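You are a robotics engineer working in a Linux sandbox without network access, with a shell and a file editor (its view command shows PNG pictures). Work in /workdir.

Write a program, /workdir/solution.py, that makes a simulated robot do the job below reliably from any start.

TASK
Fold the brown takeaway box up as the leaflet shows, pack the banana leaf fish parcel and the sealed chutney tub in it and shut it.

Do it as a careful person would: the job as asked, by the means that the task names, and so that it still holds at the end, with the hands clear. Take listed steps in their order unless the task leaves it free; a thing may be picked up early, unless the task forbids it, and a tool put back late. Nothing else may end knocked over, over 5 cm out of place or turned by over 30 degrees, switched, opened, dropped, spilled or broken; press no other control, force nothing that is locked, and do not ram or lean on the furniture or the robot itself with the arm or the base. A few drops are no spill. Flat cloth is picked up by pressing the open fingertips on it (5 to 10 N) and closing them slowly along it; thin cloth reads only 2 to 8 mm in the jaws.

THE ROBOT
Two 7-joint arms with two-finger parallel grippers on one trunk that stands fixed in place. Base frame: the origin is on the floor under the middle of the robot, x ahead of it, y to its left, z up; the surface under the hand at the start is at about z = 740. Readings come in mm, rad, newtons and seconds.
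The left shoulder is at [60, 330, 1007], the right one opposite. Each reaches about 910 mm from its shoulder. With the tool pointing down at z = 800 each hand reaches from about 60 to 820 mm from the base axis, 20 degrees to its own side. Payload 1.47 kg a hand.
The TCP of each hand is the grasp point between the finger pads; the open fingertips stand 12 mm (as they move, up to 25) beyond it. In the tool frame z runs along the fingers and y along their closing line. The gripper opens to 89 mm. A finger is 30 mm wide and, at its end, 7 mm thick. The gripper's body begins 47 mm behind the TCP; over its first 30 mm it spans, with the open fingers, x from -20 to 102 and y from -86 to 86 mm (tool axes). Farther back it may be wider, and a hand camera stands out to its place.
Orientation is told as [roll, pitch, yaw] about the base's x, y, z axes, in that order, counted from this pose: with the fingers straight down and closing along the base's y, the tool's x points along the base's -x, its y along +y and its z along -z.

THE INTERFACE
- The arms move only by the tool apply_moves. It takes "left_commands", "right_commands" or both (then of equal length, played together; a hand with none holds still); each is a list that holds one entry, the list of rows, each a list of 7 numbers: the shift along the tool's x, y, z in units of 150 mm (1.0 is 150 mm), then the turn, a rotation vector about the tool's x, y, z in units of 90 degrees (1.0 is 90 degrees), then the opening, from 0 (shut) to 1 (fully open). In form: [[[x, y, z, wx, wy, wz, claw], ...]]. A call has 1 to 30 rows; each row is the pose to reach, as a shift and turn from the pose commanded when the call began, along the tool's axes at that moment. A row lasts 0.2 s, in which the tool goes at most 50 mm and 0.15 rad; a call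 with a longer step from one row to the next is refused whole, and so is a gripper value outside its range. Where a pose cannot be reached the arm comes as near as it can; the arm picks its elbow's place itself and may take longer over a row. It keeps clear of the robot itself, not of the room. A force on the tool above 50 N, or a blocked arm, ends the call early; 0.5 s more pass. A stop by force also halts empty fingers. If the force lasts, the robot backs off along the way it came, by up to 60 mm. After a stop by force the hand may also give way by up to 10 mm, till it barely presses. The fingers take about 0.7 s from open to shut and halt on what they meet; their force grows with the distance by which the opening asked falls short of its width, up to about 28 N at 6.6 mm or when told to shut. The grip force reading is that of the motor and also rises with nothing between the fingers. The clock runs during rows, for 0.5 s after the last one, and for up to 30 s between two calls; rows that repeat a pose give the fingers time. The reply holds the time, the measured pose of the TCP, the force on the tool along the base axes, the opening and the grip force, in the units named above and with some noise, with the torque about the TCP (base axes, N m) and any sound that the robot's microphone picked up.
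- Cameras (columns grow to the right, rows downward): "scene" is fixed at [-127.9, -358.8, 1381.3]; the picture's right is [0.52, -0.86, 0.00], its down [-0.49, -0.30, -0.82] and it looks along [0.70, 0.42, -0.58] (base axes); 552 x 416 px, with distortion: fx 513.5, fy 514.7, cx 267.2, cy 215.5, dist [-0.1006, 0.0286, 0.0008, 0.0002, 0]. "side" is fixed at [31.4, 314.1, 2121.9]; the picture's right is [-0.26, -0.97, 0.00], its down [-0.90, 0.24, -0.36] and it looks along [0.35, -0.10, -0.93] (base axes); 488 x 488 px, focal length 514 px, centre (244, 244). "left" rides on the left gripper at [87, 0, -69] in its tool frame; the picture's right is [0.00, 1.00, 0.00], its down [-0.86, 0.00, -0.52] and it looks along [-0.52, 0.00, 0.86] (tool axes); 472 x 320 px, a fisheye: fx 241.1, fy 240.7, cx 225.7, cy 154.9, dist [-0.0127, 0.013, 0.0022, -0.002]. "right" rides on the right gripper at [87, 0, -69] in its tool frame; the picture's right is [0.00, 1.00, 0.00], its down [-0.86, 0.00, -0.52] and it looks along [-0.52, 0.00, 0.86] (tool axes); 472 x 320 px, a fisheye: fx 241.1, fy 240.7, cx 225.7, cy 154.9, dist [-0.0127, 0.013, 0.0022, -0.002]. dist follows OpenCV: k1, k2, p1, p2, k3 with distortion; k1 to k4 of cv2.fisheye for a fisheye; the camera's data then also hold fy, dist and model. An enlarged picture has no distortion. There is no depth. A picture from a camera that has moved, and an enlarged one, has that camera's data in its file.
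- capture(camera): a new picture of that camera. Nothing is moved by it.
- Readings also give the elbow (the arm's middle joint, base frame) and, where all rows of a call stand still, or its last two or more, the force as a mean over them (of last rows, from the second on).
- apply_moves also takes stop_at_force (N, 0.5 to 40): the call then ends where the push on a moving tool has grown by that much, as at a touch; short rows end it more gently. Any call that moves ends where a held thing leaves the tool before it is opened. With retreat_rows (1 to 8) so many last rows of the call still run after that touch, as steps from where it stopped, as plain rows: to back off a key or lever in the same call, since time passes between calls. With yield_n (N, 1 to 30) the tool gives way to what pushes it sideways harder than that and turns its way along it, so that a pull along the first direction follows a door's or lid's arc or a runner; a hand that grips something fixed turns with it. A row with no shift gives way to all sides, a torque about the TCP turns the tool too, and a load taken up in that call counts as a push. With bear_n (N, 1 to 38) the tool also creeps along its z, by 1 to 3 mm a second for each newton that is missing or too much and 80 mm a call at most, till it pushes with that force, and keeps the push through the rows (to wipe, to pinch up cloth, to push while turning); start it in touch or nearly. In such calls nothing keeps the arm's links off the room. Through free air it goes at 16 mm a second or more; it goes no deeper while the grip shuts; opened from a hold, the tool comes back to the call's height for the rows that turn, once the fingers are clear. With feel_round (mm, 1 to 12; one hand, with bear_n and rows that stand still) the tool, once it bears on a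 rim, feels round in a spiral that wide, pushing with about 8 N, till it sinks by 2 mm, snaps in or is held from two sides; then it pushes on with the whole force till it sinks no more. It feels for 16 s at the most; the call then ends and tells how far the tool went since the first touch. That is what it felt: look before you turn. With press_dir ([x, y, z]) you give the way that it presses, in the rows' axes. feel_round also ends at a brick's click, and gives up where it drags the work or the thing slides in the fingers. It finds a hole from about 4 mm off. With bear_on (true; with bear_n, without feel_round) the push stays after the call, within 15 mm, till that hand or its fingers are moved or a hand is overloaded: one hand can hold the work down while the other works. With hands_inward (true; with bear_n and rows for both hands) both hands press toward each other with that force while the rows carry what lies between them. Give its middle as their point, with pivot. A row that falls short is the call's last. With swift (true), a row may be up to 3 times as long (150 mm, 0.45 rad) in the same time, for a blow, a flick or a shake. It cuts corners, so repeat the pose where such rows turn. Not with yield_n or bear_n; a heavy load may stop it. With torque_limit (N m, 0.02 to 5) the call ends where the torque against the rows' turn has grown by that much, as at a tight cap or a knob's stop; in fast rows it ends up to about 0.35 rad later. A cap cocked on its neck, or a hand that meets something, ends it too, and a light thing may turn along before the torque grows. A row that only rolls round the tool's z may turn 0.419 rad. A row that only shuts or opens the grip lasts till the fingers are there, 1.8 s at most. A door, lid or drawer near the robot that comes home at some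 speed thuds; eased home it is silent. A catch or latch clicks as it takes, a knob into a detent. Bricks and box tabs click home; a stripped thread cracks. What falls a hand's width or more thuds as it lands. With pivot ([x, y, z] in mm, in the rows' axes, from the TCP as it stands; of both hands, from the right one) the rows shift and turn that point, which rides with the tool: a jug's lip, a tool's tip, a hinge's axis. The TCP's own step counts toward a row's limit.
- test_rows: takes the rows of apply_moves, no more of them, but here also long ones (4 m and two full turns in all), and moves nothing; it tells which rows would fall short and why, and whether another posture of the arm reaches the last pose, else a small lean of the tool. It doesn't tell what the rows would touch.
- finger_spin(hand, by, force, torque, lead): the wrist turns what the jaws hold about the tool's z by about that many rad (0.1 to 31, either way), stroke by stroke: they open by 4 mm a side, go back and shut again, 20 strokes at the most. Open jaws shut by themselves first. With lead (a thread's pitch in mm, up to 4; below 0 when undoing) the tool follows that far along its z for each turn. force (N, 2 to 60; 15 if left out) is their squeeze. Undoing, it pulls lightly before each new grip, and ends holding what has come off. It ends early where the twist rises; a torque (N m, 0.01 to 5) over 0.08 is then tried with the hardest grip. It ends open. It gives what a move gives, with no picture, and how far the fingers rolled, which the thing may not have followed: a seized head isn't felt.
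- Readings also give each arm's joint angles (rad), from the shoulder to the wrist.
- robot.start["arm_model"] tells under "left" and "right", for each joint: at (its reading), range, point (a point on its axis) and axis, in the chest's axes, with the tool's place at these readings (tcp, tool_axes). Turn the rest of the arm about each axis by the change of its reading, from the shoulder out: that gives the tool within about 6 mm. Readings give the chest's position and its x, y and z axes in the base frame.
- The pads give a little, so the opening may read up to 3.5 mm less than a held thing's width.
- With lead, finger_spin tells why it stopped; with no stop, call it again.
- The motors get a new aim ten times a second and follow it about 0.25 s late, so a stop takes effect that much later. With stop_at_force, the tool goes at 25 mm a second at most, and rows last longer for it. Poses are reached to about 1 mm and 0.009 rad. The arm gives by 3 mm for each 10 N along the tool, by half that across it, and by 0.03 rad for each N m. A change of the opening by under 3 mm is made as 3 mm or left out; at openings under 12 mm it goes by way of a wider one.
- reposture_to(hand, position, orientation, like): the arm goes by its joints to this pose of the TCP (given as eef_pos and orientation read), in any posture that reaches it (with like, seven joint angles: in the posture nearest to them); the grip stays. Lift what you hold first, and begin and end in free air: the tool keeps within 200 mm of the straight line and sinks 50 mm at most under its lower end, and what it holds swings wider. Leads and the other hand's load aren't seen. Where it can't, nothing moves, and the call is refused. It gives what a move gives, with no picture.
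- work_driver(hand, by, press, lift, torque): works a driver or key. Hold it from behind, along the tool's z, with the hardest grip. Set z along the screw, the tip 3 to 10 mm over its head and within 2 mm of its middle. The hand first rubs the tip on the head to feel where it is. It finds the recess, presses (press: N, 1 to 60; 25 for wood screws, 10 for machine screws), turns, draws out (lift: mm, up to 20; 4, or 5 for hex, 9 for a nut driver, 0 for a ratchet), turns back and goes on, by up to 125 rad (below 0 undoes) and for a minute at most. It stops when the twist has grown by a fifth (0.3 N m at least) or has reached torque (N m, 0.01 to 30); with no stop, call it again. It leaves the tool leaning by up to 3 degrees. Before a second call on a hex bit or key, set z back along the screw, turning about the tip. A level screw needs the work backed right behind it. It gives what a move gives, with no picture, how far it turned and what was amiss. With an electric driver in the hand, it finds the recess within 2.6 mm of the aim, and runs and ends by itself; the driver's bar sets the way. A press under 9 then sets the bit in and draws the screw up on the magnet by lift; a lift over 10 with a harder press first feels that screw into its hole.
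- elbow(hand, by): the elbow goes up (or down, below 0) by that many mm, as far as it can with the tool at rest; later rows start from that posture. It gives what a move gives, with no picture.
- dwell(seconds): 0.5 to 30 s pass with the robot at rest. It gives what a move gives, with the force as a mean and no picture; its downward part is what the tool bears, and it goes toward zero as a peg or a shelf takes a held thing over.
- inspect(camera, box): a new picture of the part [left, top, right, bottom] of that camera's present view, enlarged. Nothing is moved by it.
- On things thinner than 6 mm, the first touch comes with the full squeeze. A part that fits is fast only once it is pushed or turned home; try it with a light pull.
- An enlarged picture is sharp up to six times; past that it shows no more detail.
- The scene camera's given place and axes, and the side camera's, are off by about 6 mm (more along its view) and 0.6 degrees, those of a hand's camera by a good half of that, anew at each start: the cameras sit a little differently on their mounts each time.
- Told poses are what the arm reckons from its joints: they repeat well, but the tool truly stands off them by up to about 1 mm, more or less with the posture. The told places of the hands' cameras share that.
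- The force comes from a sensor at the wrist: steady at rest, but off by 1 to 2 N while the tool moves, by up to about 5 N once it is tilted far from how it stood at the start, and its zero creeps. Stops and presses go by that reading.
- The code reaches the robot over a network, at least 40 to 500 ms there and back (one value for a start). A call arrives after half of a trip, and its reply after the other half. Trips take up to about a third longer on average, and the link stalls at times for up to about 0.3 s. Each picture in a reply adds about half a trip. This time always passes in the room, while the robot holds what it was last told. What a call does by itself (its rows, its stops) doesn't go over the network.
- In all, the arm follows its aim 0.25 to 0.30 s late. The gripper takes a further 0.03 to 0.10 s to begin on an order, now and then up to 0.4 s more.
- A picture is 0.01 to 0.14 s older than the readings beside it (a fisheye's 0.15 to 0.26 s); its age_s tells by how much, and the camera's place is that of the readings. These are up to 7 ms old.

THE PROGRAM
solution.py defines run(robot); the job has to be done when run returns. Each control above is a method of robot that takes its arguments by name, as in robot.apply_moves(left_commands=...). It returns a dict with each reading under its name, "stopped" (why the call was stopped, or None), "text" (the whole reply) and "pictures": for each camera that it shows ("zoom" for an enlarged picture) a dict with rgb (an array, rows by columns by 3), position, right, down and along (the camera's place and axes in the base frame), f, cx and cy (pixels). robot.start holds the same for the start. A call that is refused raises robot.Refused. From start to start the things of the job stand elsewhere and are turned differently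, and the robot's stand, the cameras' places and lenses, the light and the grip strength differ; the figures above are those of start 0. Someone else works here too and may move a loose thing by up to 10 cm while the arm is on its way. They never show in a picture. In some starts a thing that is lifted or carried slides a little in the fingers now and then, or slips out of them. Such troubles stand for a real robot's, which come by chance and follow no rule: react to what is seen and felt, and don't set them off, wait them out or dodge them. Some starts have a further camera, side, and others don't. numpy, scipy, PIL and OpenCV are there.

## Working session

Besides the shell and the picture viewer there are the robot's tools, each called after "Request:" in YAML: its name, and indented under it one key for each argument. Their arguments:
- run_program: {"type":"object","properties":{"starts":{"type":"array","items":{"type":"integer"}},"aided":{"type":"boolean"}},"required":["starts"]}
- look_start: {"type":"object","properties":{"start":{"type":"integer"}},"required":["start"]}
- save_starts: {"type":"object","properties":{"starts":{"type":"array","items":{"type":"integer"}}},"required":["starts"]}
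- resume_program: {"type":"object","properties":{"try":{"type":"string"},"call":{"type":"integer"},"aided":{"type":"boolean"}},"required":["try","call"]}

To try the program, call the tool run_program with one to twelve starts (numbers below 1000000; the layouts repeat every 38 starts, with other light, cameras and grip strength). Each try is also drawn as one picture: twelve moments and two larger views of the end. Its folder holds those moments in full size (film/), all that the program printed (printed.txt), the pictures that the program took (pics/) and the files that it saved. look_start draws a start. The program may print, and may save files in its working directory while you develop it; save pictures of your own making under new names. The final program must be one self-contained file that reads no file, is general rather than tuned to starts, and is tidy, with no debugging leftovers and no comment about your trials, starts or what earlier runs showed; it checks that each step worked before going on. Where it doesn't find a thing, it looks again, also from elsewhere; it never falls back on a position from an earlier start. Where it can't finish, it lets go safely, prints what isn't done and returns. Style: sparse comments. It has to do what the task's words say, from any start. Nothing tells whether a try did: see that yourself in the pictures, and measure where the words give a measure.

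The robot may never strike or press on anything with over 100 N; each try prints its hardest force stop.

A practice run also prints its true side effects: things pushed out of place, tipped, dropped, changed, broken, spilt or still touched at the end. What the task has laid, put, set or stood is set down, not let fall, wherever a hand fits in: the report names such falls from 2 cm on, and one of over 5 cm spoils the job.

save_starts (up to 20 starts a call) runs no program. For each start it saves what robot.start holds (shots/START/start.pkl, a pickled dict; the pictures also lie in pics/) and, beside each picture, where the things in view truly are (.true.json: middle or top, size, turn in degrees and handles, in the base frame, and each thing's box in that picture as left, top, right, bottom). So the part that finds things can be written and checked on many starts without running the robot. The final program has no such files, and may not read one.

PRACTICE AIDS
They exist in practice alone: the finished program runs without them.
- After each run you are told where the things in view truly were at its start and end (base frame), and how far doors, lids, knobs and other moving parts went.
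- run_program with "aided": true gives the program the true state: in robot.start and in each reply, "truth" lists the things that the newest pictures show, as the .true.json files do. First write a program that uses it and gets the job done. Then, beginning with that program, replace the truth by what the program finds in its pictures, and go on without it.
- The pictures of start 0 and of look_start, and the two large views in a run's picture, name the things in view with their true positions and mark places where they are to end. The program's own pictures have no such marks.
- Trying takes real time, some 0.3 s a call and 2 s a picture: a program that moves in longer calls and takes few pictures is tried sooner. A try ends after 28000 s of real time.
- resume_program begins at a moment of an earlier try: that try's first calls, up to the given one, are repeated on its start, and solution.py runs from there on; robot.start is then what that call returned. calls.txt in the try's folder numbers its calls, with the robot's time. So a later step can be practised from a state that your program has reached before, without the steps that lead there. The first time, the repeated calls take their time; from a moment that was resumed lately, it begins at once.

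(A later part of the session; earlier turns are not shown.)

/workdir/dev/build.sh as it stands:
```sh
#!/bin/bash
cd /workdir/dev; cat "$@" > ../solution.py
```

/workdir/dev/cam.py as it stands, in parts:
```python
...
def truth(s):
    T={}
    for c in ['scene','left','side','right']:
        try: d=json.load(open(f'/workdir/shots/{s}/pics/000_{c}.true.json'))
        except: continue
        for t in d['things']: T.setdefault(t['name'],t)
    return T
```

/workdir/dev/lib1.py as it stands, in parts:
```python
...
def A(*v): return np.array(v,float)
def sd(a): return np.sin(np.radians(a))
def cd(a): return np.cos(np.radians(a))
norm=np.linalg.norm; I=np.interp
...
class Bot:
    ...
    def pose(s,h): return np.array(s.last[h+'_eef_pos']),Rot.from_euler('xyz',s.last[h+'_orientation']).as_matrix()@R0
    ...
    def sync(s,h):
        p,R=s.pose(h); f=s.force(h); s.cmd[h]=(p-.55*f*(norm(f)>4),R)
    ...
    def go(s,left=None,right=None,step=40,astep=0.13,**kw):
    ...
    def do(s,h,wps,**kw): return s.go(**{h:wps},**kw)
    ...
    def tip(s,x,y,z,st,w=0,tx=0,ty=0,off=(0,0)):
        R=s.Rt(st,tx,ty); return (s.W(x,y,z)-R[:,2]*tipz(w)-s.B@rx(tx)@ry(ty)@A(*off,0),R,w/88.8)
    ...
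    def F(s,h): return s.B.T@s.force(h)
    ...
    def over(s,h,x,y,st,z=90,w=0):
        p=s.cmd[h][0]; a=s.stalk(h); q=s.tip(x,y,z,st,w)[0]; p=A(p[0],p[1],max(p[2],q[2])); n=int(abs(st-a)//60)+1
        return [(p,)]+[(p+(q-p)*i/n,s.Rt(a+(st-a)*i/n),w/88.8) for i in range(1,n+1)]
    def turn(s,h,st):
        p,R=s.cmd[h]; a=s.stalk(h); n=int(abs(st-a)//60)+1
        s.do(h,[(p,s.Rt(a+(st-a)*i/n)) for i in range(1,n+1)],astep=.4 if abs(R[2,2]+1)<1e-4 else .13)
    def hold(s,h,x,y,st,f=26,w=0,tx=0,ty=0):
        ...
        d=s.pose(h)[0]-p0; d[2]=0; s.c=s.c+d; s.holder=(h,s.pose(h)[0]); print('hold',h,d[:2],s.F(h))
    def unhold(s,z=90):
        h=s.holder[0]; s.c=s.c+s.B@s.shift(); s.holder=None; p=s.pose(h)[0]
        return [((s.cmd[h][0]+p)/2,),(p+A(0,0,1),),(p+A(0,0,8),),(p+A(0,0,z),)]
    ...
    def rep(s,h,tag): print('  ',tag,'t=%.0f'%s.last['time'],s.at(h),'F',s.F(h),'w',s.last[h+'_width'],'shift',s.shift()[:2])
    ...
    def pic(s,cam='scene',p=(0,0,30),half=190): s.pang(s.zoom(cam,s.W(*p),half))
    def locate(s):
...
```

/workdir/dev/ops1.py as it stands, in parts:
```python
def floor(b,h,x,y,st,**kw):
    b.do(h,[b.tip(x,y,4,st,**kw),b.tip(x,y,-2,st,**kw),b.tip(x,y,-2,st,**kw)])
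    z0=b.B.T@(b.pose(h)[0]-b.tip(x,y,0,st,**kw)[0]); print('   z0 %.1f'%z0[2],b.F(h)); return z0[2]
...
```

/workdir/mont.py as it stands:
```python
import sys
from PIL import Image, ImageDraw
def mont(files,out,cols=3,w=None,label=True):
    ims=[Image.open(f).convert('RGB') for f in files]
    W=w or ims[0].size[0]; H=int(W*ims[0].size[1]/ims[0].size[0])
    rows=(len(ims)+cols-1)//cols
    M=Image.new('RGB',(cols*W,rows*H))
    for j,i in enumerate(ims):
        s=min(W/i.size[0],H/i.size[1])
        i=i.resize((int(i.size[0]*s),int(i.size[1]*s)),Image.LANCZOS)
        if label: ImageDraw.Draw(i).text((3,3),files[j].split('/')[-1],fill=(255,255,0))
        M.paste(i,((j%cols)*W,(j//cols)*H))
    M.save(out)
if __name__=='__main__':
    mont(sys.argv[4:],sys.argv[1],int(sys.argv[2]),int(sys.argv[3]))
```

```bash
cd /workdir; cat >> dev/ops1.py <<'E'
def front(b,h,X=0,end=92):
    st=0
    z0=floor(b,h,X,-216,st); L=103.8
    def P(th):
        r=L-I(th,[0,15,40,90],[8,6,4,4]); rz_=L-I(th,[0,20,60,90],[0,2,4,4])
        return b.tip(X,-(86.6+r*cd(th)+1.45*sd(th)+16),z0+rz_*sd(th)-.6*(th==0),st)
    b.do(h,[P(0),P(0)],step=4); b.rep(h,0)
    b.do(h,[P(t) for t in (1,2.5,4,6,9,12,15,18,21,25,30)]); b.rep(h,30)
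    b.do(h,[P(t) for t in np.linspace(35,end,13)]+[P(end)]*3); b.rep(h,end); b.pic(p=(0,-90,50),half=130)
    b.do(h,[P(t) for t in (80,65,50,40)]+[b.tip(X,-200,70,st),b.tip(X,-200,120,st)]);  b.pic(p=(0,-90,50),half=130)
def pair(b,h,X,near,far):
    d=A(*far)-near; m=(A(*far)+near)/2
    return b.tip(X,m[0],m[1],OUT[h],w=norm(d),tx=np.degrees(np.arctan2(d[1],d[0])))
E
cat > dev/e8.py <<'E'
def roll(b,h,X=0):
    def P(th,r=92):
        f=A(-86.6-r*cd(th)-8.5,r*sd(th)); t=I(th,[40,90],[0,15]); return pair(b,h,X,f-54*A(cd(t),sd(t)),f)
    def Q(ph,r=42):
        f=A(I(ph,[0,90,180],[-95.1,-85,-78.3])+r*sd(ph),I(ph,[0,90],[50,53])+r*cd(ph)-I(ph,[90,180],[0,2]))
        t=I(ph,[0,90,120,150,180],[15,20,10,4,0]); w=min(54,(f[0]+I(ph,[90,130],[92,88]))/cd(t))
        return pair(b,h,X,f-w*A(cd(t),sd(t)),f)
    p=P(36); b.do(h,[(p[0]+A(0,0,50),p[1],p[2]),p])
    b.do(h,[P(t) for t in np.linspace(40,90,8)]); b.rep(h,'up'); b.pic(p=(0,-90,50),half=130)
    for a,c in ((0,30),(30,60),(60,90),(90,120),(120,150),(150,180)):
        b.do(h,[Q(t) for t in np.linspace(a,c,5)[1:]]); b.rep(h,c); b.pic(p=(0,-90,50),half=130)
    p=Q(180); b.do(h,[(p[0],p[1],0)]*4); b.rep(h,'pinch'); b.pic(p=(0,-90,50),half=130)
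    b.do(h,[(p[0],p[1],.4)]*3+[(p[0]+A(0,0,100),)]); b.pic(p=(0,-90,50),half=130)
def run(robot):
    b=Bot(robot); b.locate()
    b.go(left=b.over('left',-70,55,270,120),right=b.over('right',100,-150,-270,120))
    b.turn('right',0)
    b.go(left=b.over('left',0,55,270),right=b.over('right',0,-174,0))
    b.hold('left',0,55,270,tx=-15)
    b.do('left',[(b.cmd['left'][0]+b.B@A(0,50,0),)],step=8); b.do('left',[(b.cmd['left'][0]-b.B@A(0,6,0),)]); b.rep('left','drag'); b.locate()
    front(b,'right'); b.turn('right',-270); b.locate()
    roll(b,'right')
E
dev/build.sh lib1.py ops1.py e8.py
```

```text
(no output)
```

Request:
resume_program:
  try: "015_start28"
  call: 43
  aided: true

```text
start 28: the program crashed; ended at 143 s after 38 calls; force stops 1, the hardest at 50 N; side effects: fish box is still touched; picture: runs/019_start28/film.png
truly, at the start (base frame, mm): brown takeaway box middle [394.0, 131.0, 741.0], turned -92.0 degrees; banana leaf fish parcel middle [328.0, -192.0, 758.0], turned 137.0 degrees; brown takeaway box inside top [396.0, 131.0, 743.0], turned -92.0 degrees; sealed chutney tub middle [393.0, -122.0, 760.0], turned 137.0 degrees; small steel tray middle [352.0, -166.0, 746.0], turned 137.0 degrees; brown takeaway box back wall middle [506.0, 127.0, 741.0], turned to -0.0 degrees (shut 90.0, open 0.0); brown takeaway box right back ear middle [501.0, 4.0, 741.0], turned to 0.0 degrees (shut 90.0, open 0.0); brown takeaway box right side middle [390.0, 7.0, 741.0], turned to 0.0 degrees (shut 90.0, open 0.0); brown takeaway box left side middle [398.0, 255.0, 741.0], turned to 0.0 degrees (shut 90.0, open 0.0); brown takeaway box left back ear middle [509.0, 251.0, 741.0], turned to 0.0 degrees (shut 90.0, open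 0.0); brown takeaway box front wall middle [282.0, 135.0, 741.0], turned to -0.0 degrees (shut 90.0, open 0.0); brown takeaway box left front ear middle [286.0, 259.0, 741.0], turned to -0.0 degrees (shut 90.0, open 0.0); brown takeaway box lid middle [612.0, 124.0, 741.0], turned to 0.0 degrees (shut 90.0, open 0.0); brown takeaway box wall top middle [254.0, 136.0, 741.0], turned to -0.0 degrees (shut 90.0, open 0.0); brown takeaway box right front ear middle [277.0, 11.0, 741.0], turned to -0.0 degrees (shut 90.0, open 0.0); brown takeaway box right lid wing middle [612.0, 10.0, 741.0], turned to 0.0 degrees (shut 90.0, open 0.0)
truly, at the end (base frame, mm): brown takeaway box middle [411.0, 128.0, 741.0], turned -92.0 degrees; banana leaf fish parcel middle [328.0, -192.0, 758.0], turned 137.0 degrees; brown takeaway box inside top [413.0, 128.0, 743.0], turned -92.0 degrees; sealed chutney tub middle [393.0, -122.0, 760.0], turned 137.0 degrees; brown takeaway box back wall middle [523.0, 125.0, 741.0], turned to 0.0 degrees (shut 90.0, open 0.0); brown takeaway box left back ear middle [506.0, 211.0, 775.0], turned to 69.4 degrees (shut 90.0, open 0.0); brown takeaway box right back ear middle [502.0, 40.0, 775.0], turned to 67.9 degrees (shut 90.0, open 0.0); brown takeaway box left front ear middle [319.0, 215.0, 776.0], turned to 68.5 degrees (shut 90.0, open 0.0); brown takeaway box right front ear middle [314.0, 46.0, 775.0], turned to 67.6 degrees (shut 90.0, open 0.0); brown takeaway box left side middle [414.0, 237.0, 764.0], turned to 65.6 degrees (shut 90.0, open 0.0); brown takeaway box front wall middle [299.0, 131.0, 742.0], turned to 0.1 degrees (shut 90.0, open 0.0); brown takeaway box right side middle [408.0, 19.0, 765.0], turned to 66.4 degrees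 (shut 90.0, open 0.0); brown takeaway box wall top middle [271.0, 132.0, 742.0], turned to 1.1 degrees (shut 90.0, open 0.0); brown takeaway box inner wall middle [243.0, 133.0, 743.0], turned to 1.3 degrees (shut 90.0, open 0.0); brown takeaway box lid middle [629.0, 122.0, 741.0], turned to -0.0 degrees (shut 90.0, open 0.0); brown takeaway box left lid wing middle [636.0, 235.0, 742.0], turned to 0.0 degrees (shut 90.0, open 0.0)
truly, parts that move: brown takeaway box back wall turns from 90 (shut) to 0 (open) degrees: -0 at the start, -0 to 0.1 on the way, 0 at the end; brown takeaway box right back ear turns from 90 (shut) to 0 (open) degrees: 0 at the start, 0 to 68.2 on the way, 67.9 at the end; brown takeaway box right side turns from 90 (shut) to 0 (open) degrees: 0 at the start, 0 to 66.4 on the way, 66.4 at the end; brown takeaway box left side turns from 90 (shut) to 0 (open) degrees: 0 at the start, 0 to 65.6 on the way, 65.6 at the end; brown takeaway box left back ear turns from 90 (shut) to 0 (open) degrees: 0 at the start, 0 to 69.7 on the way, 69.4 at the end; brown takeaway box front wall turns from 90 (shut) to 0 (open) degrees: -0 at the start, -0 to 0.8 on the way, 0.1 at the end; brown takeaway box left front ear turns from 90 (shut) to 0 (open) degrees: -0 at the start, -0 to 69 on the way, 68.5 at the end; brown takeaway box lid turns from 90 (shut) to 0 (open) degrees: 0 at the start, -0.1 to 0 on the way, -0 at the end
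    ([411.0, 128.0, 741.0], -92.0, 0) BW=0 FW=0 IW=1 L=0 LBE=69 LFE=68 LLW=0 LS=65 RBE=67 RFE=67 RS=66 WT=1
   30 t=130 [ -0.4 -80.9  84.1] F [0.1 0.1 0.2] w 22.4 shift [ 0.  -0.1]
    ([411.0, 128.0, 741.0], -92.0, 0) BW=0 FW=0 IW=1 L=0 LBE=69 LFE=68 LLW=0 LS=65 RBE=67 RFE=67 RS=66 WT=1
   60 t=132 [  0.1 -72.3  66.5] F [-0.2 -0.2  0.1] w 42.3 shift [ 0.  -0.1]
    ([411.0, 128.0, 741.0], -92.0, 0) BW=0 FW=0 IW=1 L=0 LBE=69 LFE=68 LLW=0 LS=65 RBE=67 RFE=67 RS=66 WT=1
   90 t=133 [  0.2 -66.6  43.4] F [ 0.4 -0.1  0.1] w 51.1 shift [ 0.  -0.1]
    ([411.0, 128.0, 741.0], -92.0, 0) BW=0 FW=0 IW=1 L=0 LBE=69 LFE=68 LLW=0 LS=65 RBE=67 RFE=67 RS=66 WT=1
   120 t=135 [ -0.5 -68.3  27.9] F [0.1 0.2 0.2] w 43.8 shift [ 0.  -0.1]
    ([411.0, 128.0, 741.0], -92.0, 0) BW=0 FW=0 IW=1 L=0 LBE=69 LFE=68 LLW=0 LS=65 RBE=67 RFE=67 RS=66 WT=1
   150 t=137 [ -0.5 -73.4  14.6] F [0.1 0.3 0. ] w 28.7 shift [ 0.  -0.1]
    ([411.0, 128.0, 741.0], -92.0, 0) BW=0 FW=0 IW=1 L=0 LBE=69 LFE=68 LLW=0 LS=65 RBE=67 RFE=67 RS=66 WT=1
   180 t=139 [ -0.6 -83.3   9. ] F [0.1 0.4 0. ] w 10.1 shift [ 0.  -0.1]
    ([411.0, 128.0, 741.0], -92.0, 0) BW=0 FW=0 IW=1 L=0 LBE=69 LFE=68 LLW=0 LS=65 RBE=67 RFE=67 RS=66 WT=1
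   pinch t=141 [ -0.3 -83.2   9.8] F [0.1 0.3 0.2] w 0.0 shift [ 0.  -0.1]
    ([411.0, 128.0, 741.0], -92.0, 0) BW=0 FW=0 IW=1 L=0 LBE=69 LFE=68 LLW=0 LS=65 RBE=67 RFE=67 RS=66 WT=1
  !! ['right hand out of reach, approached as far as the arm can: row 6 (row 6: the arm would meet the other arm; short by 14.0 mm and 0.0 rad)']
[0.38, 0.435, 0.044, 2.059, 0.112, 0.899, 1.878] [1.18, 0.33, -0.148, 1.944, 0.065, 0.867, 2.601]
Traceback (most recent call last):
  File "solution.py", line 213, in run
    roll(b,'right')
    ~~~~^^^^^^^^^^^
  File "solution.py", line 204, in roll
    b.do(h,[(p[0],p[1],.4)]*3+[(p[0]+A(0,0,100),)]); b.pic(p=(0,-90,50),half=130)
    ~~~~^^^^^^^^^^^^^^^^^^^^^^^^^^^^^^^^^^^^^^^^^^^
  File "solution.py", line 82, in do
    def do(s,h,wps,**kw): return s.go(**{h:wps},**kw)
                                 ~~~~^^^^^^^^^^^^^^^^
  File "solution.py", line 79, in go
    if short: print(r['left_joint angles'],r['right_joint angles']); raise Short()
                                                                     ^^^^^^^^^^^^^
<run_path>.Short
```

```bash
cd /workdir; head -16 runs/019_start28/printed.txt | cut -c1-330
```

```text
    ([394.0, 130.0, 741.0], -92.0, 0) BW=0 FW=0 IW=0 L=0 LBE=69 LFE=69 LLW=0 LS=65 RBE=68 RFE=68 RS=66 WT=0
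hold left [-0.5  0.4] [-0.3 -1.4 24.9]
  !! ['stopped in row 5 (left hand): the force on the tool passed its limit at 50 N (the readings are from after the stop); the commanded pose is now the measured one']
   drag t=107 [ 0.9 54.6  4.4] F [-0.7  1.9  2.5] w 0.0 shift [ 0.5 11.2]
    ([405.0, 128.0, 741.0], -92.0, 0) BW=0 FW=0 IW=0 L=0 LBE=69 LFE=68 LLW=0 LS=65 RBE=68 RFE=67 RS=66 WT=0
   z0 -0.2 [-0.1 -0.4  3.2]
   0 t=111 [  -0.7 -200.8   -0.5] F [ 0.1 -4.6  3.3] w 0.0 shift [ 0.2 -0.3]
   30 t=114 [  -0.5 -188.7   50.8] F [-0.1 -0.   0.2] w 0.0 shift [ 0.2 -0.5]
   92 t=118 [  0.4 -99.8  99.4] F [-0.3  0.3  0.5] w 0.0 shift [ 0.1 -0.6]
    ([411.0, 128.0, 741.0], -92.0, 0) BW=0 FW=0 IW=1 L=0 LBE=69 LFE=68 LLW=0 LS=65 RBE=67 RFE=67 RS=66 WT=1
    ([411.0, 128.0, 741.0], -92.0, 0) BW=0 FW=0 IW=1 L=0 LBE=69 LFE=68 LLW=0 LS=65 RBE=67 RFE=67 RS=66 WT=1
    ([411.0, 128.0, 741.0], -92.0, 0) BW=0 FW=0 IW=1 L=0 LBE=69 LFE=68 LLW=0 LS=65 RBE=67 RFE=67 RS=66 WT=1
   up t=128 [  -0.2 -120.8   85.2] F [-0.   0.1  0.3] w 54.2 shift [ 0.  -0.1]
    ([411.0, 128.0, 741.0], -92.0, 0) BW=0 FW=0 IW=1 L=0 LBE=69 LFE=68 LLW=0 LS=65 RBE=67 RFE=67 RS=66 WT=1
   30 t=130 [ -0.4 -80.9  84.1] F [0.1 0.1 0.2] w 22.4 shift [ 0.  -0.1]
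    ([411.0, 128.0, 741.0], -92.0, 0) BW=0 FW=0 IW=1 L=0 LBE=69 LFE=68 LLW=0 LS=65 RBE=67 RFE=67 RS=66 WT=1
```

```bash
cd /workdir
python3 - <<'E'
s=open('dev/lib1.py').read()
s=s.replace('''    def unhold(''','''    def drag(s,h,x,y,dx,dy,st):
        s.do(h,s.over(h,x,y,st)+[s.tip(x,y,6,st),s.tip(x,y,1,st)])
        p0=s.pose(h)[0]; p=s.cmd[h][0]
        s.do(h,[(p,),(p,),(p+s.B@A(dx,dy,0),),(None,)],step=10,bear_n=8); s.sync(h)
        d=s.pose(h)[0]-p0; d[2]=0; s.c=s.c+d; print('drag',d,s.F(h))
        s.do(h,[(s.pose(h)[0]+A(0,0,25),)]); s.sync(h)
    def unhold(''')
open('dev/lib1.py','w').write(s)
s=open('dev/e8.py').read()
s=s[:s.index('def run')]+'''def run(robot):
    b=Bot(robot); b.locate()
    b.go(left=b.over('left',-70,55,270,120),right=b.over('right',100,-150,-270,120))
    b.turn('right',0)
    b.drag('left',0,55,0,40,270); b.locate()
    b.go(left=b.over('left',-35,50,270,40),right=b.over('right',20,-216,0))
    b.hold('left',-35,50,270,tx=-15)
    front(b,'right',20); b.turn('right',-270); b.locate()
    roll(b,'right',30)
'''
s=s.replace("w=min(54,(f[0]+I(ph,[90,130],[92,88]))/cd(t))","w=54 if ph<=90 else min(54,(f[0]+I(ph,[90,130],[92,88]))/cd(t))")
open('dev/e8.py','w').write(s)
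E
dev/build.sh lib1.py ops1.py e8.py
```

```text
(no output)
```

Request:
resume_program:
  try: "015_start28"
  call: 43
  aided: true

```text
start 28: the program ran to its end; ended at 147 s after 40 calls; force stops 0; side effects: fish box is still touched; picture: runs/020_start28/film.png
truly, at the start (base frame, mm): brown takeaway box middle [394.0, 131.0, 741.0], turned -92.0 degrees; banana leaf fish parcel middle [328.0, -192.0, 758.0], turned 137.0 degrees; brown takeaway box inside top [396.0, 131.0, 743.0], turned -92.0 degrees; sealed chutney tub middle [393.0, -122.0, 760.0], turned 137.0 degrees; small steel tray middle [352.0, -166.0, 746.0], turned 137.0 degrees; brown takeaway box back wall middle [506.0, 127.0, 741.0], turned to -0.0 degrees (shut 90.0, open 0.0); brown takeaway box right back ear middle [501.0, 4.0, 741.0], turned to 0.0 degrees (shut 90.0, open 0.0); brown takeaway box right side middle [390.0, 7.0, 741.0], turned to 0.0 degrees (shut 90.0, open 0.0); brown takeaway box left side middle [398.0, 255.0, 741.0], turned to 0.0 degrees (shut 90.0, open 0.0); brown takeaway box left back ear middle [509.0, 251.0, 741.0], turned to 0.0 degrees (shut 90.0, open 0.0); brown takeaway box front wall middle [282.0, 135.0, 741.0], turned to -0.0 degrees (shut 90.0, open 0.0); brown takeaway box left front ear middle [286.0, 259.0, 741.0], turned to -0.0 degrees (shut 90.0, open 0.0); brown takeaway box lid middle [612.0, 124.0, 741.0], turned to 0.0 degrees (shut 90.0, open 0.0); brown takeaway box wall top middle [254.0, 136.0, 741.0], turned to -0.0 degrees (shut 90.0, open 0.0); brown takeaway box right front ear middle [277.0, 11.0, 741.0], turned to -0.0 degrees (shut 90.0, open 0.0); brown takeaway box right lid wing middle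 [612.0, 10.0, 741.0], turned to 0.0 degrees (shut 90.0, open 0.0)
truly, at the end (base frame, mm): brown takeaway box middle [421.0, 128.0, 741.0], turned -92.0 degrees; banana leaf fish parcel middle [328.0, -192.0, 758.0], turned 137.0 degrees; brown takeaway box inside top [423.0, 128.0, 743.0], turned -92.0 degrees; sealed chutney tub middle [393.0, -122.0, 760.0], turned 137.0 degrees; brown takeaway box left back ear middle [517.0, 210.0, 775.0], turned to 69.4 degrees (shut 90.0, open 0.0); brown takeaway box back wall middle [533.0, 124.0, 741.0], turned to 0.2 degrees (shut 90.0, open 0.0); brown takeaway box left side middle [425.0, 237.0, 764.0], turned to 65.6 degrees (shut 90.0, open 0.0); brown takeaway box right front ear middle [325.0, 46.0, 775.0], turned to 67.6 degrees (shut 90.0, open 0.0); brown takeaway box right back ear middle [513.0, 40.0, 775.0], turned to 67.9 degrees (shut 90.0, open 0.0); brown takeaway box front wall middle [310.0, 131.0, 746.0], turned to 10.7 degrees (shut 90.0, open 0.0); brown takeaway box wall top middle [282.0, 132.0, 751.0], turned to -0.9 degrees (shut 90.0, open 0.0); brown takeaway box inner wall middle [255.0, 133.0, 756.0], turned to -0.5 degrees (shut 90.0, open 0.0); brown takeaway box left front ear middle [330.0, 215.0, 776.0], turned to 68.5 degrees (shut 90.0, open 0.0); brown takeaway box right side middle [418.0, 19.0, 765.0], turned to 66.4 degrees (shut 90.0, open 0.0); brown takeaway box lid middle [640.0, 121.0, 742.0], turned to -0.1 degrees (shut 90.0, open 0.0); brown takeaway box left lid wing middle [646.0, 235.0, 742.0], turned to 0.0 degrees (shut 90.0, open 0.0)
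truly, parts that move: brown takeaway box back wall turns from 90 (shut) to 0 (open) degrees: -0 at the start, -0 to 0.2 on the way, 0.2 at the end; brown takeaway box right back ear turns from 90 (shut) to 0 (open) degrees: 0 at the start, 0 to 68.2 on the way, 67.9 at the end; brown takeaway box right side turns from 90 (shut) to 0 (open) degrees: 0 at the start, 0 to 66.4 on the way, 66.4 at the end; brown takeaway box left side turns from 90 (shut) to 0 (open) degrees: 0 at the start, 0 to 65.6 on the way, 65.6 at the end; brown takeaway box left back ear turns from 90 (shut) to 0 (open) degrees: 0 at the start, 0 to 69.7 on the way, 69.4 at the end; brown takeaway box front wall turns from 90 (shut) to 0 (open) degrees: -0 at the start, -0 to 18.5 on the way, 10.7 at the end; brown takeaway box left front ear turns from 90 (shut) to 0 (open) degrees: -0 at the start, -0 to 69 on the way, 68.5 at the end; brown takeaway box lid turns from 90 (shut) to 0 (open) degrees: 0 at the start, -0.1 to 0 on the way, -0.1 at the end
    ([394.0, 130.0, 741.0], -92.0, 0) BW=0 FW=0 IW=0 L=0 LBE=69 LFE=69 LLW=0 LS=65 RBE=68 RFE=68 RS=66 WT=0
drag [38.7 -2.2  0. ] [ 0.5 -3.5  8.2]
  resync left [ 1.5 -1.7 -1.2]
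    ([421.0, 128.0, 741.0], -92.0, 0) BW=0 FW=0 IW=0 L=0 LBE=69 LFE=68 LLW=0 LS=65 RBE=67 RFE=67 RS=66 WT=0
hold left [-0.6  0.4] [-1.5 -0.  27.2]
   z0 -0.3 [ 0.2 -0.4  4.2]
   0 t=114 [  20.1 -206.3   -0.3] F [  1.9 -10.6   5.2] w 0.0 shift [-0.   0.1]
   30 t=116 [  20.9 -192.6   49.1] F [ 0.7 -4.8  0.3] w 0.0 shift [-0.   0.6]
   92 t=120 [  20.4 -101.1   99.6] F [0.1 0.  0. ] w 0.0 shift [-0.   0.8]
    ([421.0, 128.0, 741.0], -92.0, 0) BW=0 FW=10 IW=0 L=0 LBE=69 LFE=68 LLW=0 LS=65 RBE=67 RFE=67 RS=66 WT=0
    ([421.0, 128.0, 741.0], -92.0, 0) BW=0 FW=10 IW=0 L=0 LBE=69 LFE=68 LLW=0 LS=65 RBE=67 RFE=67 RS=66 WT=0
    ([421.0, 128.0, 741.0], -92.0, 0) BW=0 FW=10 IW=0 L=0 LBE=69 LFE=68 LLW=0 LS=65 RBE=67 RFE=67 RS=66 WT=0
   up t=131 [  30.5 -121.6   85.4] F [-0.   0.2  0.1] w 54.2 shift [0. 0.]
    ([421.0, 128.0, 741.0], -92.0, 0) BW=0 FW=10 IW=0 L=0 LBE=69 LFE=68 LLW=0 LS=65 RBE=67 RFE=67 RS=66 WT=0
   30 t=133 [ 30.5 -96.3  80. ] F [ 0.1 -0.2  0.1] w 54.2 shift [0. 0.]
    ([421.0, 128.0, 741.0], -92.0, 0) BW=0 FW=10 IW=0 L=0 LBE=69 LFE=68 LLW=0 LS=65 RBE=67 RFE=67 RS=66 WT=0
   60 t=134 [ 30.4 -78.   64.4] F [-0.1 -0.3 -0.7] w 54.2 shift [0. 0.]
    ([421.0, 128.0, 741.0], -92.0, 0) BW=0 FW=10 IW=0 L=0 LBE=69 LFE=68 LLW=0 LS=65 RBE=67 RFE=67 RS=66 WT=0
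   90 t=136 [ 30.4 -68.7  43.4] F [-0.   0.1 -0.1] w 54.2 shift [0. 0.]
    ([421.0, 128.0, 741.0], -92.0, 0) BW=0 FW=10 IW=0 L=0 LBE=69 LFE=68 LLW=0 LS=65 RBE=67 RFE=67 RS=66 WT=0
   120 t=138 [ 29.1 -68.3  27.8] F [-0.1 -0.  -0.3] w 43.8 shift [0.1 0. ]
    ([421.0, 128.0, 741.0], -92.0, 0) BW=0 FW=10 IW=0 L=0 LBE=69 LFE=68 LLW=0 LS=65 RBE=67 RFE=67 RS=66 WT=0
   150 t=140 [ 29.7 -74.   14.7] F [-0.1 -0.  -0.1] w 28.3 shift [0.1 0. ]
    ([421.0, 128.0, 741.0], -92.0, 0) BW=0 FW=10 IW=0 L=0 LBE=69 LFE=68 LLW=0 LS=65 RBE=67 RFE=67 RS=66 WT=0
   180 t=142 [ 29.9 -83.2   9.6] F [-0.1  0.1  0.1] w 9.4 shift [0.1 0. ]
    ([421.0, 128.0, 741.0], -92.0, 0) BW=0 FW=10 IW=0 L=0 LBE=69 LFE=68 LLW=0 LS=65 RBE=67 RFE=67 RS=66 WT=0
   pinch t=144 [ 30.2 -83.4  10.3] F [0.2 0.3 0.3] w 0.0 shift [0.1 0. ]
    ([421.0, 128.0, 741.0], -92.0, 0) BW=0 FW=10 IW=0 L=0 LBE=69 LFE=68 LLW=0 LS=65 RBE=67 RFE=67 RS=66 WT=0
    ([421.0, 128.0, 741.0], -92.0, 0) BW=0 FW=10 IW=0 L=0 LBE=69 LFE=68 LLW=0 LS=65 RBE=67 RFE=67 RS=66 WT=0
```

```bash
cd /workdir; python3 - <<'E'
s=open('dev/ops1.py').read()
s=s.replace("r=L-I(th,[0,15,40,90],[8,6,4,4]); rz_=L-I(th,[0,20,60,90],[0,2,4,4])","r=L-I(th,[0,20,45,70],[8,8,10,14]); rz_=L-I(th,[0,20,45,70],[4,8,12,14])")
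s=s.replace("b.do(h,[P(t) for t in np.linspace(35,end,13)]+[P(end)]*3)","b.do(h,[P(t) for t in (35,40,45,50)]); b.rep(h,50); b.pic(p=(0,-90,50),half=130)\n    b.do(h,[P(t) for t in np.linspace(55,end,9)]+[P(end)]*3)")
open('dev/ops1.py','w').write(s)
s=open('dev/e8.py').read()
s=s[:s.index('def run')]+'''def run(robot):
    b=Bot(robot); b.locate()
    b.go(left=b.over('left',-35,50,270,40),right=b.over('right',20,-216,0))
    b.hold('left',-35,50,270,tx=-15)
    front(b,'right',20); b.turn('right',-270); b.locate()
    assert b.truth['front wall']['now']>30
    roll(b,'right',30)
'''
open('dev/e8.py','w').write(s)
E
dev/build.sh lib1.py ops1.py e8.py; sed -n 43,53p runs/020_start28/calls.txt
```

```text
43 93.0 s capture
44 93.3 s capture
45 94.9 s apply_moves
46 98.6 s apply_moves
47 100.7 s apply_moves
48 102.8 s apply_moves
49 103.9 s apply_moves
50 104.1 s capture
51 105.7 s apply_moves
52 107.0 s apply_moves
53 108.7 s apply_moves
```

Request:
resume_program:
  try: "020_start28"
  call: 49
  aided: true

```text
start 28: the program crashed; ended at 129 s after 17 calls; force stops 0; side effects: fish box is still touched; picture: runs/021_start28/film.png
truly, at the start (base frame, mm): brown takeaway box middle [394.0, 131.0, 741.0], turned -92.0 degrees; banana leaf fish parcel middle [328.0, -192.0, 758.0], turned 137.0 degrees; brown takeaway box inside top [396.0, 131.0, 743.0], turned -92.0 degrees; sealed chutney tub middle [393.0, -122.0, 760.0], turned 137.0 degrees; small steel tray middle [352.0, -166.0, 746.0], turned 137.0 degrees; brown takeaway box back wall middle [506.0, 127.0, 741.0], turned to -0.0 degrees (shut 90.0, open 0.0); brown takeaway box right back ear middle [501.0, 4.0, 741.0], turned to 0.0 degrees (shut 90.0, open 0.0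); brown takeaway box right side middle [390.0, 7.0, 741.0], turned to 0.0 degrees (shut 90.0, open 0.0); brown takeaway box left side middle [398.0, 255.0, 741.0], turned to 0.0 degrees (shut 90.0, open 0.0); brown takeaway box left back ear middle [509.0, 251.0, 741.0], turned to 0.0 degrees (shut 90.0, open 0.0); brown takeaway box front wall middle [282.0, 135.0, 741.0], turned to -0.0 degrees (shut 90.0, open 0.0); brown takeaway box left front ear middle [286.0, 259.0, 741.0], turned to -0.0 degrees (shut 90.0, open 0.0); brown takeaway box lid middle [612.0, 124.0, 741.0], turned to 0.0 degrees (shut 90.0, open 0.0); brown takeaway box wall top middle [254.0, 136.0, 741.0], turned to -0.0 degrees (shut 90.0, open 0.0); brown takeaway box right front ear middle [277.0, 11.0, 741.0], turned to -0.0 degrees (shut 90.0, open 0.0); brown takeaway box right lid wing middle [612.0, 10.0, 741.0], turned to 0.0 degrees (shut 90.0, open 0.0)
truly, at the end (base frame, mm): brown takeaway box middle [422.0, 128.0, 741.0], turned -92.0 degrees; banana leaf fish parcel middle [328.0, -192.0, 758.0], turned 137.0 degrees; brown takeaway box inside top [423.0, 128.0, 743.0], turned -92.0 degrees; sealed chutney tub middle [393.0, -122.0, 760.0], turned 137.0 degrees; brown takeaway box left back ear middle [517.0, 211.0, 775.0], turned to 69.4 degrees (shut 90.0, open 0.0); brown takeaway box back wall middle [533.0, 124.0, 741.0], turned to 0.2 degrees (shut 90.0, open 0.0); brown takeaway box left side middle [425.0, 237.0, 764.0], turned to 64.7 degrees (shut 90.0, open 0.0); brown takeaway box inner wall middle [271.0, 132.0, 789.0], turned to 1.4 degrees (shut 90.0, open 0.0); brown takeaway box right back ear middle [513.0, 39.0, 775.0], turned to 67.9 degrees (shut 90.0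, open 0.0); brown takeaway box wall top middle [288.0, 132.0, 767.0], turned to 24.5 degrees (shut 90.0, open 0.0); brown takeaway box right side middle [418.0, 18.0, 764.0], turned to 65.2 degrees (shut 90.0, open 0.0); brown takeaway box left front ear middle [331.0, 215.0, 776.0], turned to 69.1 degrees (shut 90.0, open 0.0); brown takeaway box front wall middle [313.0, 131.0, 753.0], turned to 26.9 degrees (shut 90.0, open 0.0); brown takeaway box right front ear middle [325.0, 46.0, 776.0], turned to 68.2 degrees (shut 90.0, open 0.0); brown takeaway box lid middle [640.0, 121.0, 742.0], turned to -0.1 degrees (shut 90.0, open 0.0); brown takeaway box left lid wing middle [646.0, 235.0, 742.0], turned to 0.0 degrees (shut 90.0, open 0.0)
truly, parts that move: brown takeaway box back wall turns from 90 (shut) to 0 (open) degrees: -0 at the start, -0 to 0.2 on the way, 0.2 at the end; brown takeaway box right back ear turns from 90 (shut) to 0 (open) degrees: 0 at the start, 0 to 68.2 on the way, 67.9 at the end; brown takeaway box right side turns from 90 (shut) to 0 (open) degrees: 0 at the start, 0 to 66.4 on the way, 65.2 at the end; brown takeaway box left side turns from 90 (shut) to 0 (open) degrees: 0 at the start, 0 to 65.6 on the way, 64.7 at the end; brown takeaway box left back ear turns from 90 (shut) to 0 (open) degrees: 0 at the start, 0 to 69.7 on the way, 69.4 at the end; brown takeaway box front wall turns from 90 (shut) to 0 (open) degrees: -0 at the start, -0 to 57.7 on the way, 26.9 at the end; brown takeaway box left front ear turns from 90 (shut) to 0 (open) degrees: -0 at the start, -0 to 72.9 on the way, 69.1 at the end; brown takeaway box lid turns from 90 (shut) to 0 (open) degrees: 0 at the start, -0.1 to 0 on the way, -0.1 at the end
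    ([421.0, 128.0, 741.0], -92.0, 0) BW=0 FW=0 IW=0 L=0 LBE=69 LFE=68 LLW=0 LS=65 RBE=67 RFE=67 RS=66 WT=0
hold left [-0.3  0.6] [-1.4 -0.1 27.4]
   z0 -0.3 [0.7 0.2 3.4]
   0 t=114 [  20.  -206.4   -0.2] F [  1.3 -10.4   3.3] w 0.0 shift [-0.   0.1]
   30 t=117 [  20.8 -192.3   46.5] F [ 2.5 -8.6  2.6] w 0.0 shift [-0.   0.5]
   50 t=118 [  20.5 -166.5   69.4] F [ 0.7 -3.9  1.2] w 0.0 shift [-0.   0.5]
    ([422.0, 128.0, 741.0], -92.0, 0) BW=0 FW=20 IW=14 L=0 LBE=69 LFE=68 LLW=0 LS=65 RBE=67 RFE=67 RS=66 WT=38
   92 t=122 [  20.  -102.1   90.7] F [-0.3 -1.7  2.8] w 0.0 shift [-0.   0.6]
    ([422.0, 128.0, 741.0], -92.0, 0) BW=0 FW=57 IW=12 L=0 LBE=69 LFE=72 LLW=0 LS=64 RBE=67 RFE=73 RS=65 WT=51
    ([422.0, 128.0, 741.0], -92.0, 0) BW=0 FW=26 IW=1 L=0 LBE=69 LFE=69 LLW=0 LS=64 RBE=67 RFE=68 RS=65 WT=24
    ([422.0, 128.0, 741.0], -92.0, 0) BW=0 FW=26 IW=1 L=0 LBE=69 LFE=69 LLW=0 LS=64 RBE=67 RFE=68 RS=65 WT=24
Traceback (most recent call last):
  File "solution.py", line 217, in run
    assert b.truth['front wall']['now']>30
           ^^^^^^^^^^^^^^^^^^^^^^^^^^^^^^^
AssertionError
```

```bash
cd /workdir; python3 - <<'E'
s=open('dev/ops1.py').read()
a=s.index('def front'); c=s.index('def pair')
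s=s[:a]+'''def front(b,h,X=0,end=92):
    st=0
    z0=floor(b,h,X,-216,st); L=103.8
    def P(th):
        r=L-I(th,[0,15,40],[8,6,5]); rz_=L-I(th,[0,20,40],[0,2,4])
        return b.tip(X,-(86.6+r*cd(th)+1.45*sd(th)+16),z0+rz_*sd(th)-.6*(th==0),st)
    b.do(h,[P(0),P(0)],step=4); b.rep(h,0)
    b.do(h,[P(t) for t in (1,2.5,4,6,9,12,15,18,21,25,30,34,34)]); b.rep(h,34); b.pic(p=(0,-130,30),half=100)
    b.do(h,[P(t) for t in (28,22,16,10)]+[b.tip(X,-216,14,st),b.tip(X,-216,3,st)]); b.pic(p=(0,-130,30),half=100)
    def Q(th):
        r=L+1-I(th,[0,45,70],[4,5,8])
        return b.tip(X,-(86.6+r*cd(th)+1.45*sd(th)+16),max(3,r*sd(th)-I(th,[10,50,90],[13,13,18])),st)
    b.do(h,[Q(t) for t in (8,8,11,14,18,22,26,30,35)],step=8); b.rep(h,35); b.pic(p=(0,-130,30),half=100)
    b.do(h,[Q(t) for t in (40,45,50,55,60)]); b.rep(h,60); b.pic(p=(0,-90,50),half=130)
    b.do(h,[Q(t) for t in np.linspace(65,end,7)]+[Q(end)]*3); b.rep(h,end); b.pic(p=(0,-90,50),half=130)
    b.do(h,[Q(t) for t in (80,65,50,40)]+[b.tip(X,-200,70,st),b.tip(X,-200,120,st)])
'''+s[c:]
open('dev/ops1.py','w').write(s)
E
dev/build.sh lib1.py ops1.py e8.py
```

```text
(no output)
```

Request:
resume_program:
  try: "020_start28"
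  call: 49
  aided: true

```text
start 28: the program ran to its end; ended at 165 s after 40 calls; force stops 0; side effects: fish box is still touched; fish box inner is still touched; picture: runs/022_start28/film.png
truly, at the start (base frame, mm): brown takeaway box middle [394.0, 131.0, 741.0], turned -92.0 degrees; banana leaf fish parcel middle [328.0, -192.0, 758.0], turned 137.0 degrees; brown takeaway box inside top [396.0, 131.0, 743.0], turned -92.0 degrees; sealed chutney tub middle [393.0, -122.0, 760.0], turned 137.0 degrees; small steel tray middle [352.0, -166.0, 746.0], turned 137.0 degrees; brown takeaway box back wall middle [506.0, 127.0, 741.0], turned to -0.0 degrees (shut 90.0, open 0.0); brown takeaway box right back ear middle [501.0, 4.0, 741.0], turned to 0.0 degrees (shut 90.0, open 0.0); brown takeaway box right side middle [390.0, 7.0, 741.0], turned to 0.0 degrees (shut 90.0, open 0.0); brown takeaway box left side middle [398.0, 255.0, 741.0], turned to 0.0 degrees (shut 90.0, open 0.0); brown takeaway box left back ear middle [509.0, 251.0, 741.0], turned to 0.0 degrees (shut 90.0, open 0.0); brown takeaway box front wall middle [282.0, 135.0, 741.0], turned to -0.0 degrees (shut 90.0, open 0.0); brown takeaway box left front ear middle [286.0, 259.0, 741.0], turned to -0.0 degrees (shut 90.0, open 0.0); brown takeaway box lid middle [612.0, 124.0, 741.0], turned to 0.0 degrees (shut 90.0, open 0.0); brown takeaway box wall top middle [254.0, 136.0, 741.0], turned to -0.0 degrees (shut 90.0, open 0.0); brown takeaway box right front ear middle [277.0, 11.0, 741.0], turned to -0.0 degrees (shut 90.0, open 0.0); brown takeaway box right lid wing middle [612.0, 10.0, 741.0], turned to 0.0 degrees (shut 90.0, open 0.0)
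truly, at the end (base frame, mm): brown takeaway box middle [423.0, 128.0, 741.0], turned -92.0 degrees; banana leaf fish parcel middle [328.0, -192.0, 758.0], turned 137.0 degrees; brown takeaway box inside top [424.0, 128.0, 743.0], turned -92.0 degrees; sealed chutney tub middle [393.0, -122.0, 760.0], turned 137.0 degrees; brown takeaway box inner wall middle [319.0, 131.0, 815.0], turned to 44.2 degrees (shut 90.0, open 0.0); brown takeaway box left back ear middle [518.0, 211.0, 775.0], turned to 69.4 degrees (shut 90.0, open 0.0); brown takeaway box wall top middle [311.0, 131.0, 789.0], turned to 5.8 degrees (shut 90.0, open 0.0); brown takeaway box back wall middle [534.0, 124.0, 742.0], turned to 0.1 degrees (shut 90.0, open 0.0); brown takeaway box front wall middle [324.0, 131.0, 764.0], turned to 61.9 degrees (shut 90.0, open 0.0); brown takeaway box right front ear middle [330.0, 47.0, 776.0], turned to 75.6 degrees (shut 90.0, open 0.0); brown takeaway box left side middle [426.0, 237.0, 764.0], turned to 65.0 degrees (shut 90.0, open 0.0); brown takeaway box right back ear middle [514.0, 39.0, 775.0], turned to 67.9 degrees (shut 90.0, open 0.0); brown takeaway box left front ear middle [335.0, 214.0, 776.0], turned to 75.5 degrees (shut 90.0, open 0.0); brown takeaway box right side middle [419.0, 18.0, 764.0], turned to 65.2 degrees (shut 90.0, open 0.0); brown takeaway box lid middle [641.0, 121.0, 742.0], turned to -0.1 degrees (shut 90.0, open 0.0); brown takeaway box left lid wing middle [647.0, 235.0, 742.0], turned to 0.0 degrees (shut 90.0, open 0.0)
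truly, parts that move: brown takeaway box back wall turns from 90 (shut) to 0 (open) degrees: -0 at the start, -0 to 0.2 on the way, 0.1 at the end; brown takeaway box right back ear turns from 90 (shut) to 0 (open) degrees: 0 at the start, 0 to 67.9 on the way, 67.9 at the end; brown takeaway box right side turns from 90 (shut) to 0 (open) degrees: 0 at the start, 0 to 67 on the way, 65.2 at the end; brown takeaway box left side turns from 90 (shut) to 0 (open) degrees: 0 at the start, 0 to 67 on the way, 65 at the end; brown takeaway box left back ear turns from 90 (shut) to 0 (open) degrees: 0 at the start, 0 to 69.4 on the way, 69.4 at the end; brown takeaway box front wall turns from 90 (shut) to 0 (open) degrees: -0 at the start, -0 to 86.4 on the way, 61.9 at the end; brown takeaway box left front ear turns from 90 (shut) to 0 (open) degrees: -0 at the start, -0 to 87.9 on the way, 75.5 at the end; brown takeaway box lid turns from 90 (shut) to 0 (open) degrees: 0 at the start, -0.2 to 0 on the way, -0.1 at the end
6 WT=10
    ([421.0, 128.0, 741.0], -92.0, 0) BW=0 FW=7 IW=1 L=0 LBE=69 LFE=68 LLW=0 LS=65 RBE=67 RFE=67 RS=66 WT=1
   35 t=123 [  20.2 -188.8   44.2] F [ 0.4 -3.4  0.2] w 0.0 shift [0.1 0.7]
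    ([421.0, 128.0, 741.0], -92.0, 0) BW=0 FW=24 IW=7 L=0 LBE=69 LFE=68 LLW=0 LS=65 RBE=67 RFE=67 RS=66 WT=9
   60 t=125 [  19.8 -155.5   71.2] F [ 0.1 -3.   1.2] w 0.0 shift [0.1 0.7]
    ([421.0, 128.0, 741.0], -92.0, 0) BW=0 FW=50 IW=8 L=0 LBE=69 LFE=68 LLW=0 LS=65 RBE=67 RFE=69 RS=65 WT=9
   92 t=128 [  20.1 -102.5   79.5] F [-0.5 -1.6  1.5] w 0.0 shift [0.1 0.7]
    ([421.0, 128.0, 741.0], -92.0, 0) BW=0 FW=86 IW=4 L=0 LBE=69 LFE=87 LLW=0 LS=64 RBE=67 RFE=87 RS=64 WT=6
    ([421.0, 128.0, 741.0], -92.0, 0) BW=0 FW=42 IW=1 L=0 LBE=69 LFE=69 LLW=0 LS=64 RBE=67 RFE=68 RS=64 WT=1
   up t=138 [  30.3 -122.5   87.2] F [ 1.4 -1.4  2.6] w 56.7 shift [-0.1 -0. ]
    ([421.0, 128.0, 741.0], -92.0, 0) BW=0 FW=70 IW=3 L=0 LBE=69 LFE=79 LLW=0 LS=63 RBE=67 RFE=79 RS=64 WT=4
   30 t=140 [ 29.6 -97.9  82.3] F [ 0.7 -1.1  2.9] w 58.1 shift [-0.1  0.1]
    ([422.0, 128.0, 741.0], -92.0, 0) BW=0 FW=77 IW=4 L=0 LBE=69 LFE=83 LLW=0 LS=63 RBE=67 RFE=83 RS=64 WT=5
   60 t=142 [ 29.1 -78.7  68.3] F [-0.7 -1.   3.5] w 59.1 shift [-0.1  0.1]
    ([422.0, 128.0, 741.0], -92.0, 0) BW=0 FW=82 IW=5 L=0 LBE=69 LFE=85 LLW=0 LS=63 RBE=67 RFE=85 RS=64 WT=6
   90 t=144 [ 28.9 -69.1  56.4] F [ 5.4 -2.5 19.2] w 62.6 shift [-0.1  0.1]
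    ([422.0, 128.0, 741.0], -92.0, 0) BW=0 FW=86 IW=5 L=0 LBE=69 LFE=87 LLW=0 LS=63 RBE=67 RFE=87 RS=64 WT=5
   120 t=146 [ 28.  -68.8  43.1] F [ 4.4 -2.4 15.5] w 73.1 shift [-0.1  0.1]
    ([422.0, 128.0, 741.0], -92.0, 0) BW=0 FW=76 IW=33 L=0 LBE=69 LFE=82 LLW=0 LS=63 RBE=67 RFE=83 RS=64 WT=15
   150 t=148 [ 28.  -74.8  31.7] F [ 5.2 -3.8 15.6] w 77.7 shift [-0.1  0.1]
    ([422.0, 128.0, 741.0], -92.0, 0) BW=0 FW=67 IW=57 L=0 LBE=69 LFE=78 LLW=0 LS=64 RBE=67 RFE=78 RS=64 WT=15
   180 t=150 [ 27.8 -84.3  25.6] F [ 1.7 -4.  12.2] w 78.0 shift [-0.2  0.1]
    ([422.0, 128.0, 741.0], -92.0, 0) BW=0 FW=58 IW=70 L=0 LBE=69 LFE=74 LLW=0 LS=66 RBE=67 RFE=74 RS=66 WT=15
   pinch t=156 [ 27.7 -84.9  25.2] F [ 1.3 -4.5 12. ] w 78.0 shift [-0.2  0.2]
    ([422.0, 128.0, 741.0], -92.0, 0) BW=0 FW=57 IW=71 L=0 LBE=69 LFE=74 LLW=0 LS=67 RBE=67 RFE=74 RS=67 WT=15
  !! ['stopped in row 6 (right hand): the held thing left the tool; the commanded pose is now the measured one']
    ([422.0, 128.0, 741.0], -92.0, 0) BW=0 FW=62 IW=44 L=0 LBE=69 LFE=75 LLW=0 LS=65 RBE=67 RFE=75 RS=65 WT=5
```

```bash
cd /workdir; head -6 runs/022_start28/printed.txt | cut -c1-200; ls runs/022_start28/pics/*zoom.png | tail -9 > /tmp/l; python3 mont.py pics/a.png 3 460 $(cat /tmp/l)
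```

```text
    ([421.0, 128.0, 741.0], -92.0, 0) BW=0 FW=0 IW=0 L=0 LBE=69 LFE=68 LLW=0 LS=65 RBE=67 RFE=67 RS=66 WT=0
hold left [-0.8  0.6] [-1.7 -1.  29.2]
   z0 -0.1 [ 1.4 -0.1  3.7]
   0 t=114 [  20.3 -205.9   -0.3] F [  1.3 -10.2   3.1] w 0.0 shift [-0.   0.2]
   34 t=117 [  20.7 -189.3   55. ] F [ 0.6 -4.4  0.3] w 0.0 shift [-0.   0.6]
    ([421.0, 128.0, 741.0], -92.0, 0) BW=0 FW=22 IW=9 L=0 LBE=69 LFE=68 LLW=0 LS=65 RBE=67 RFE=67 RS=66 WT=10
```

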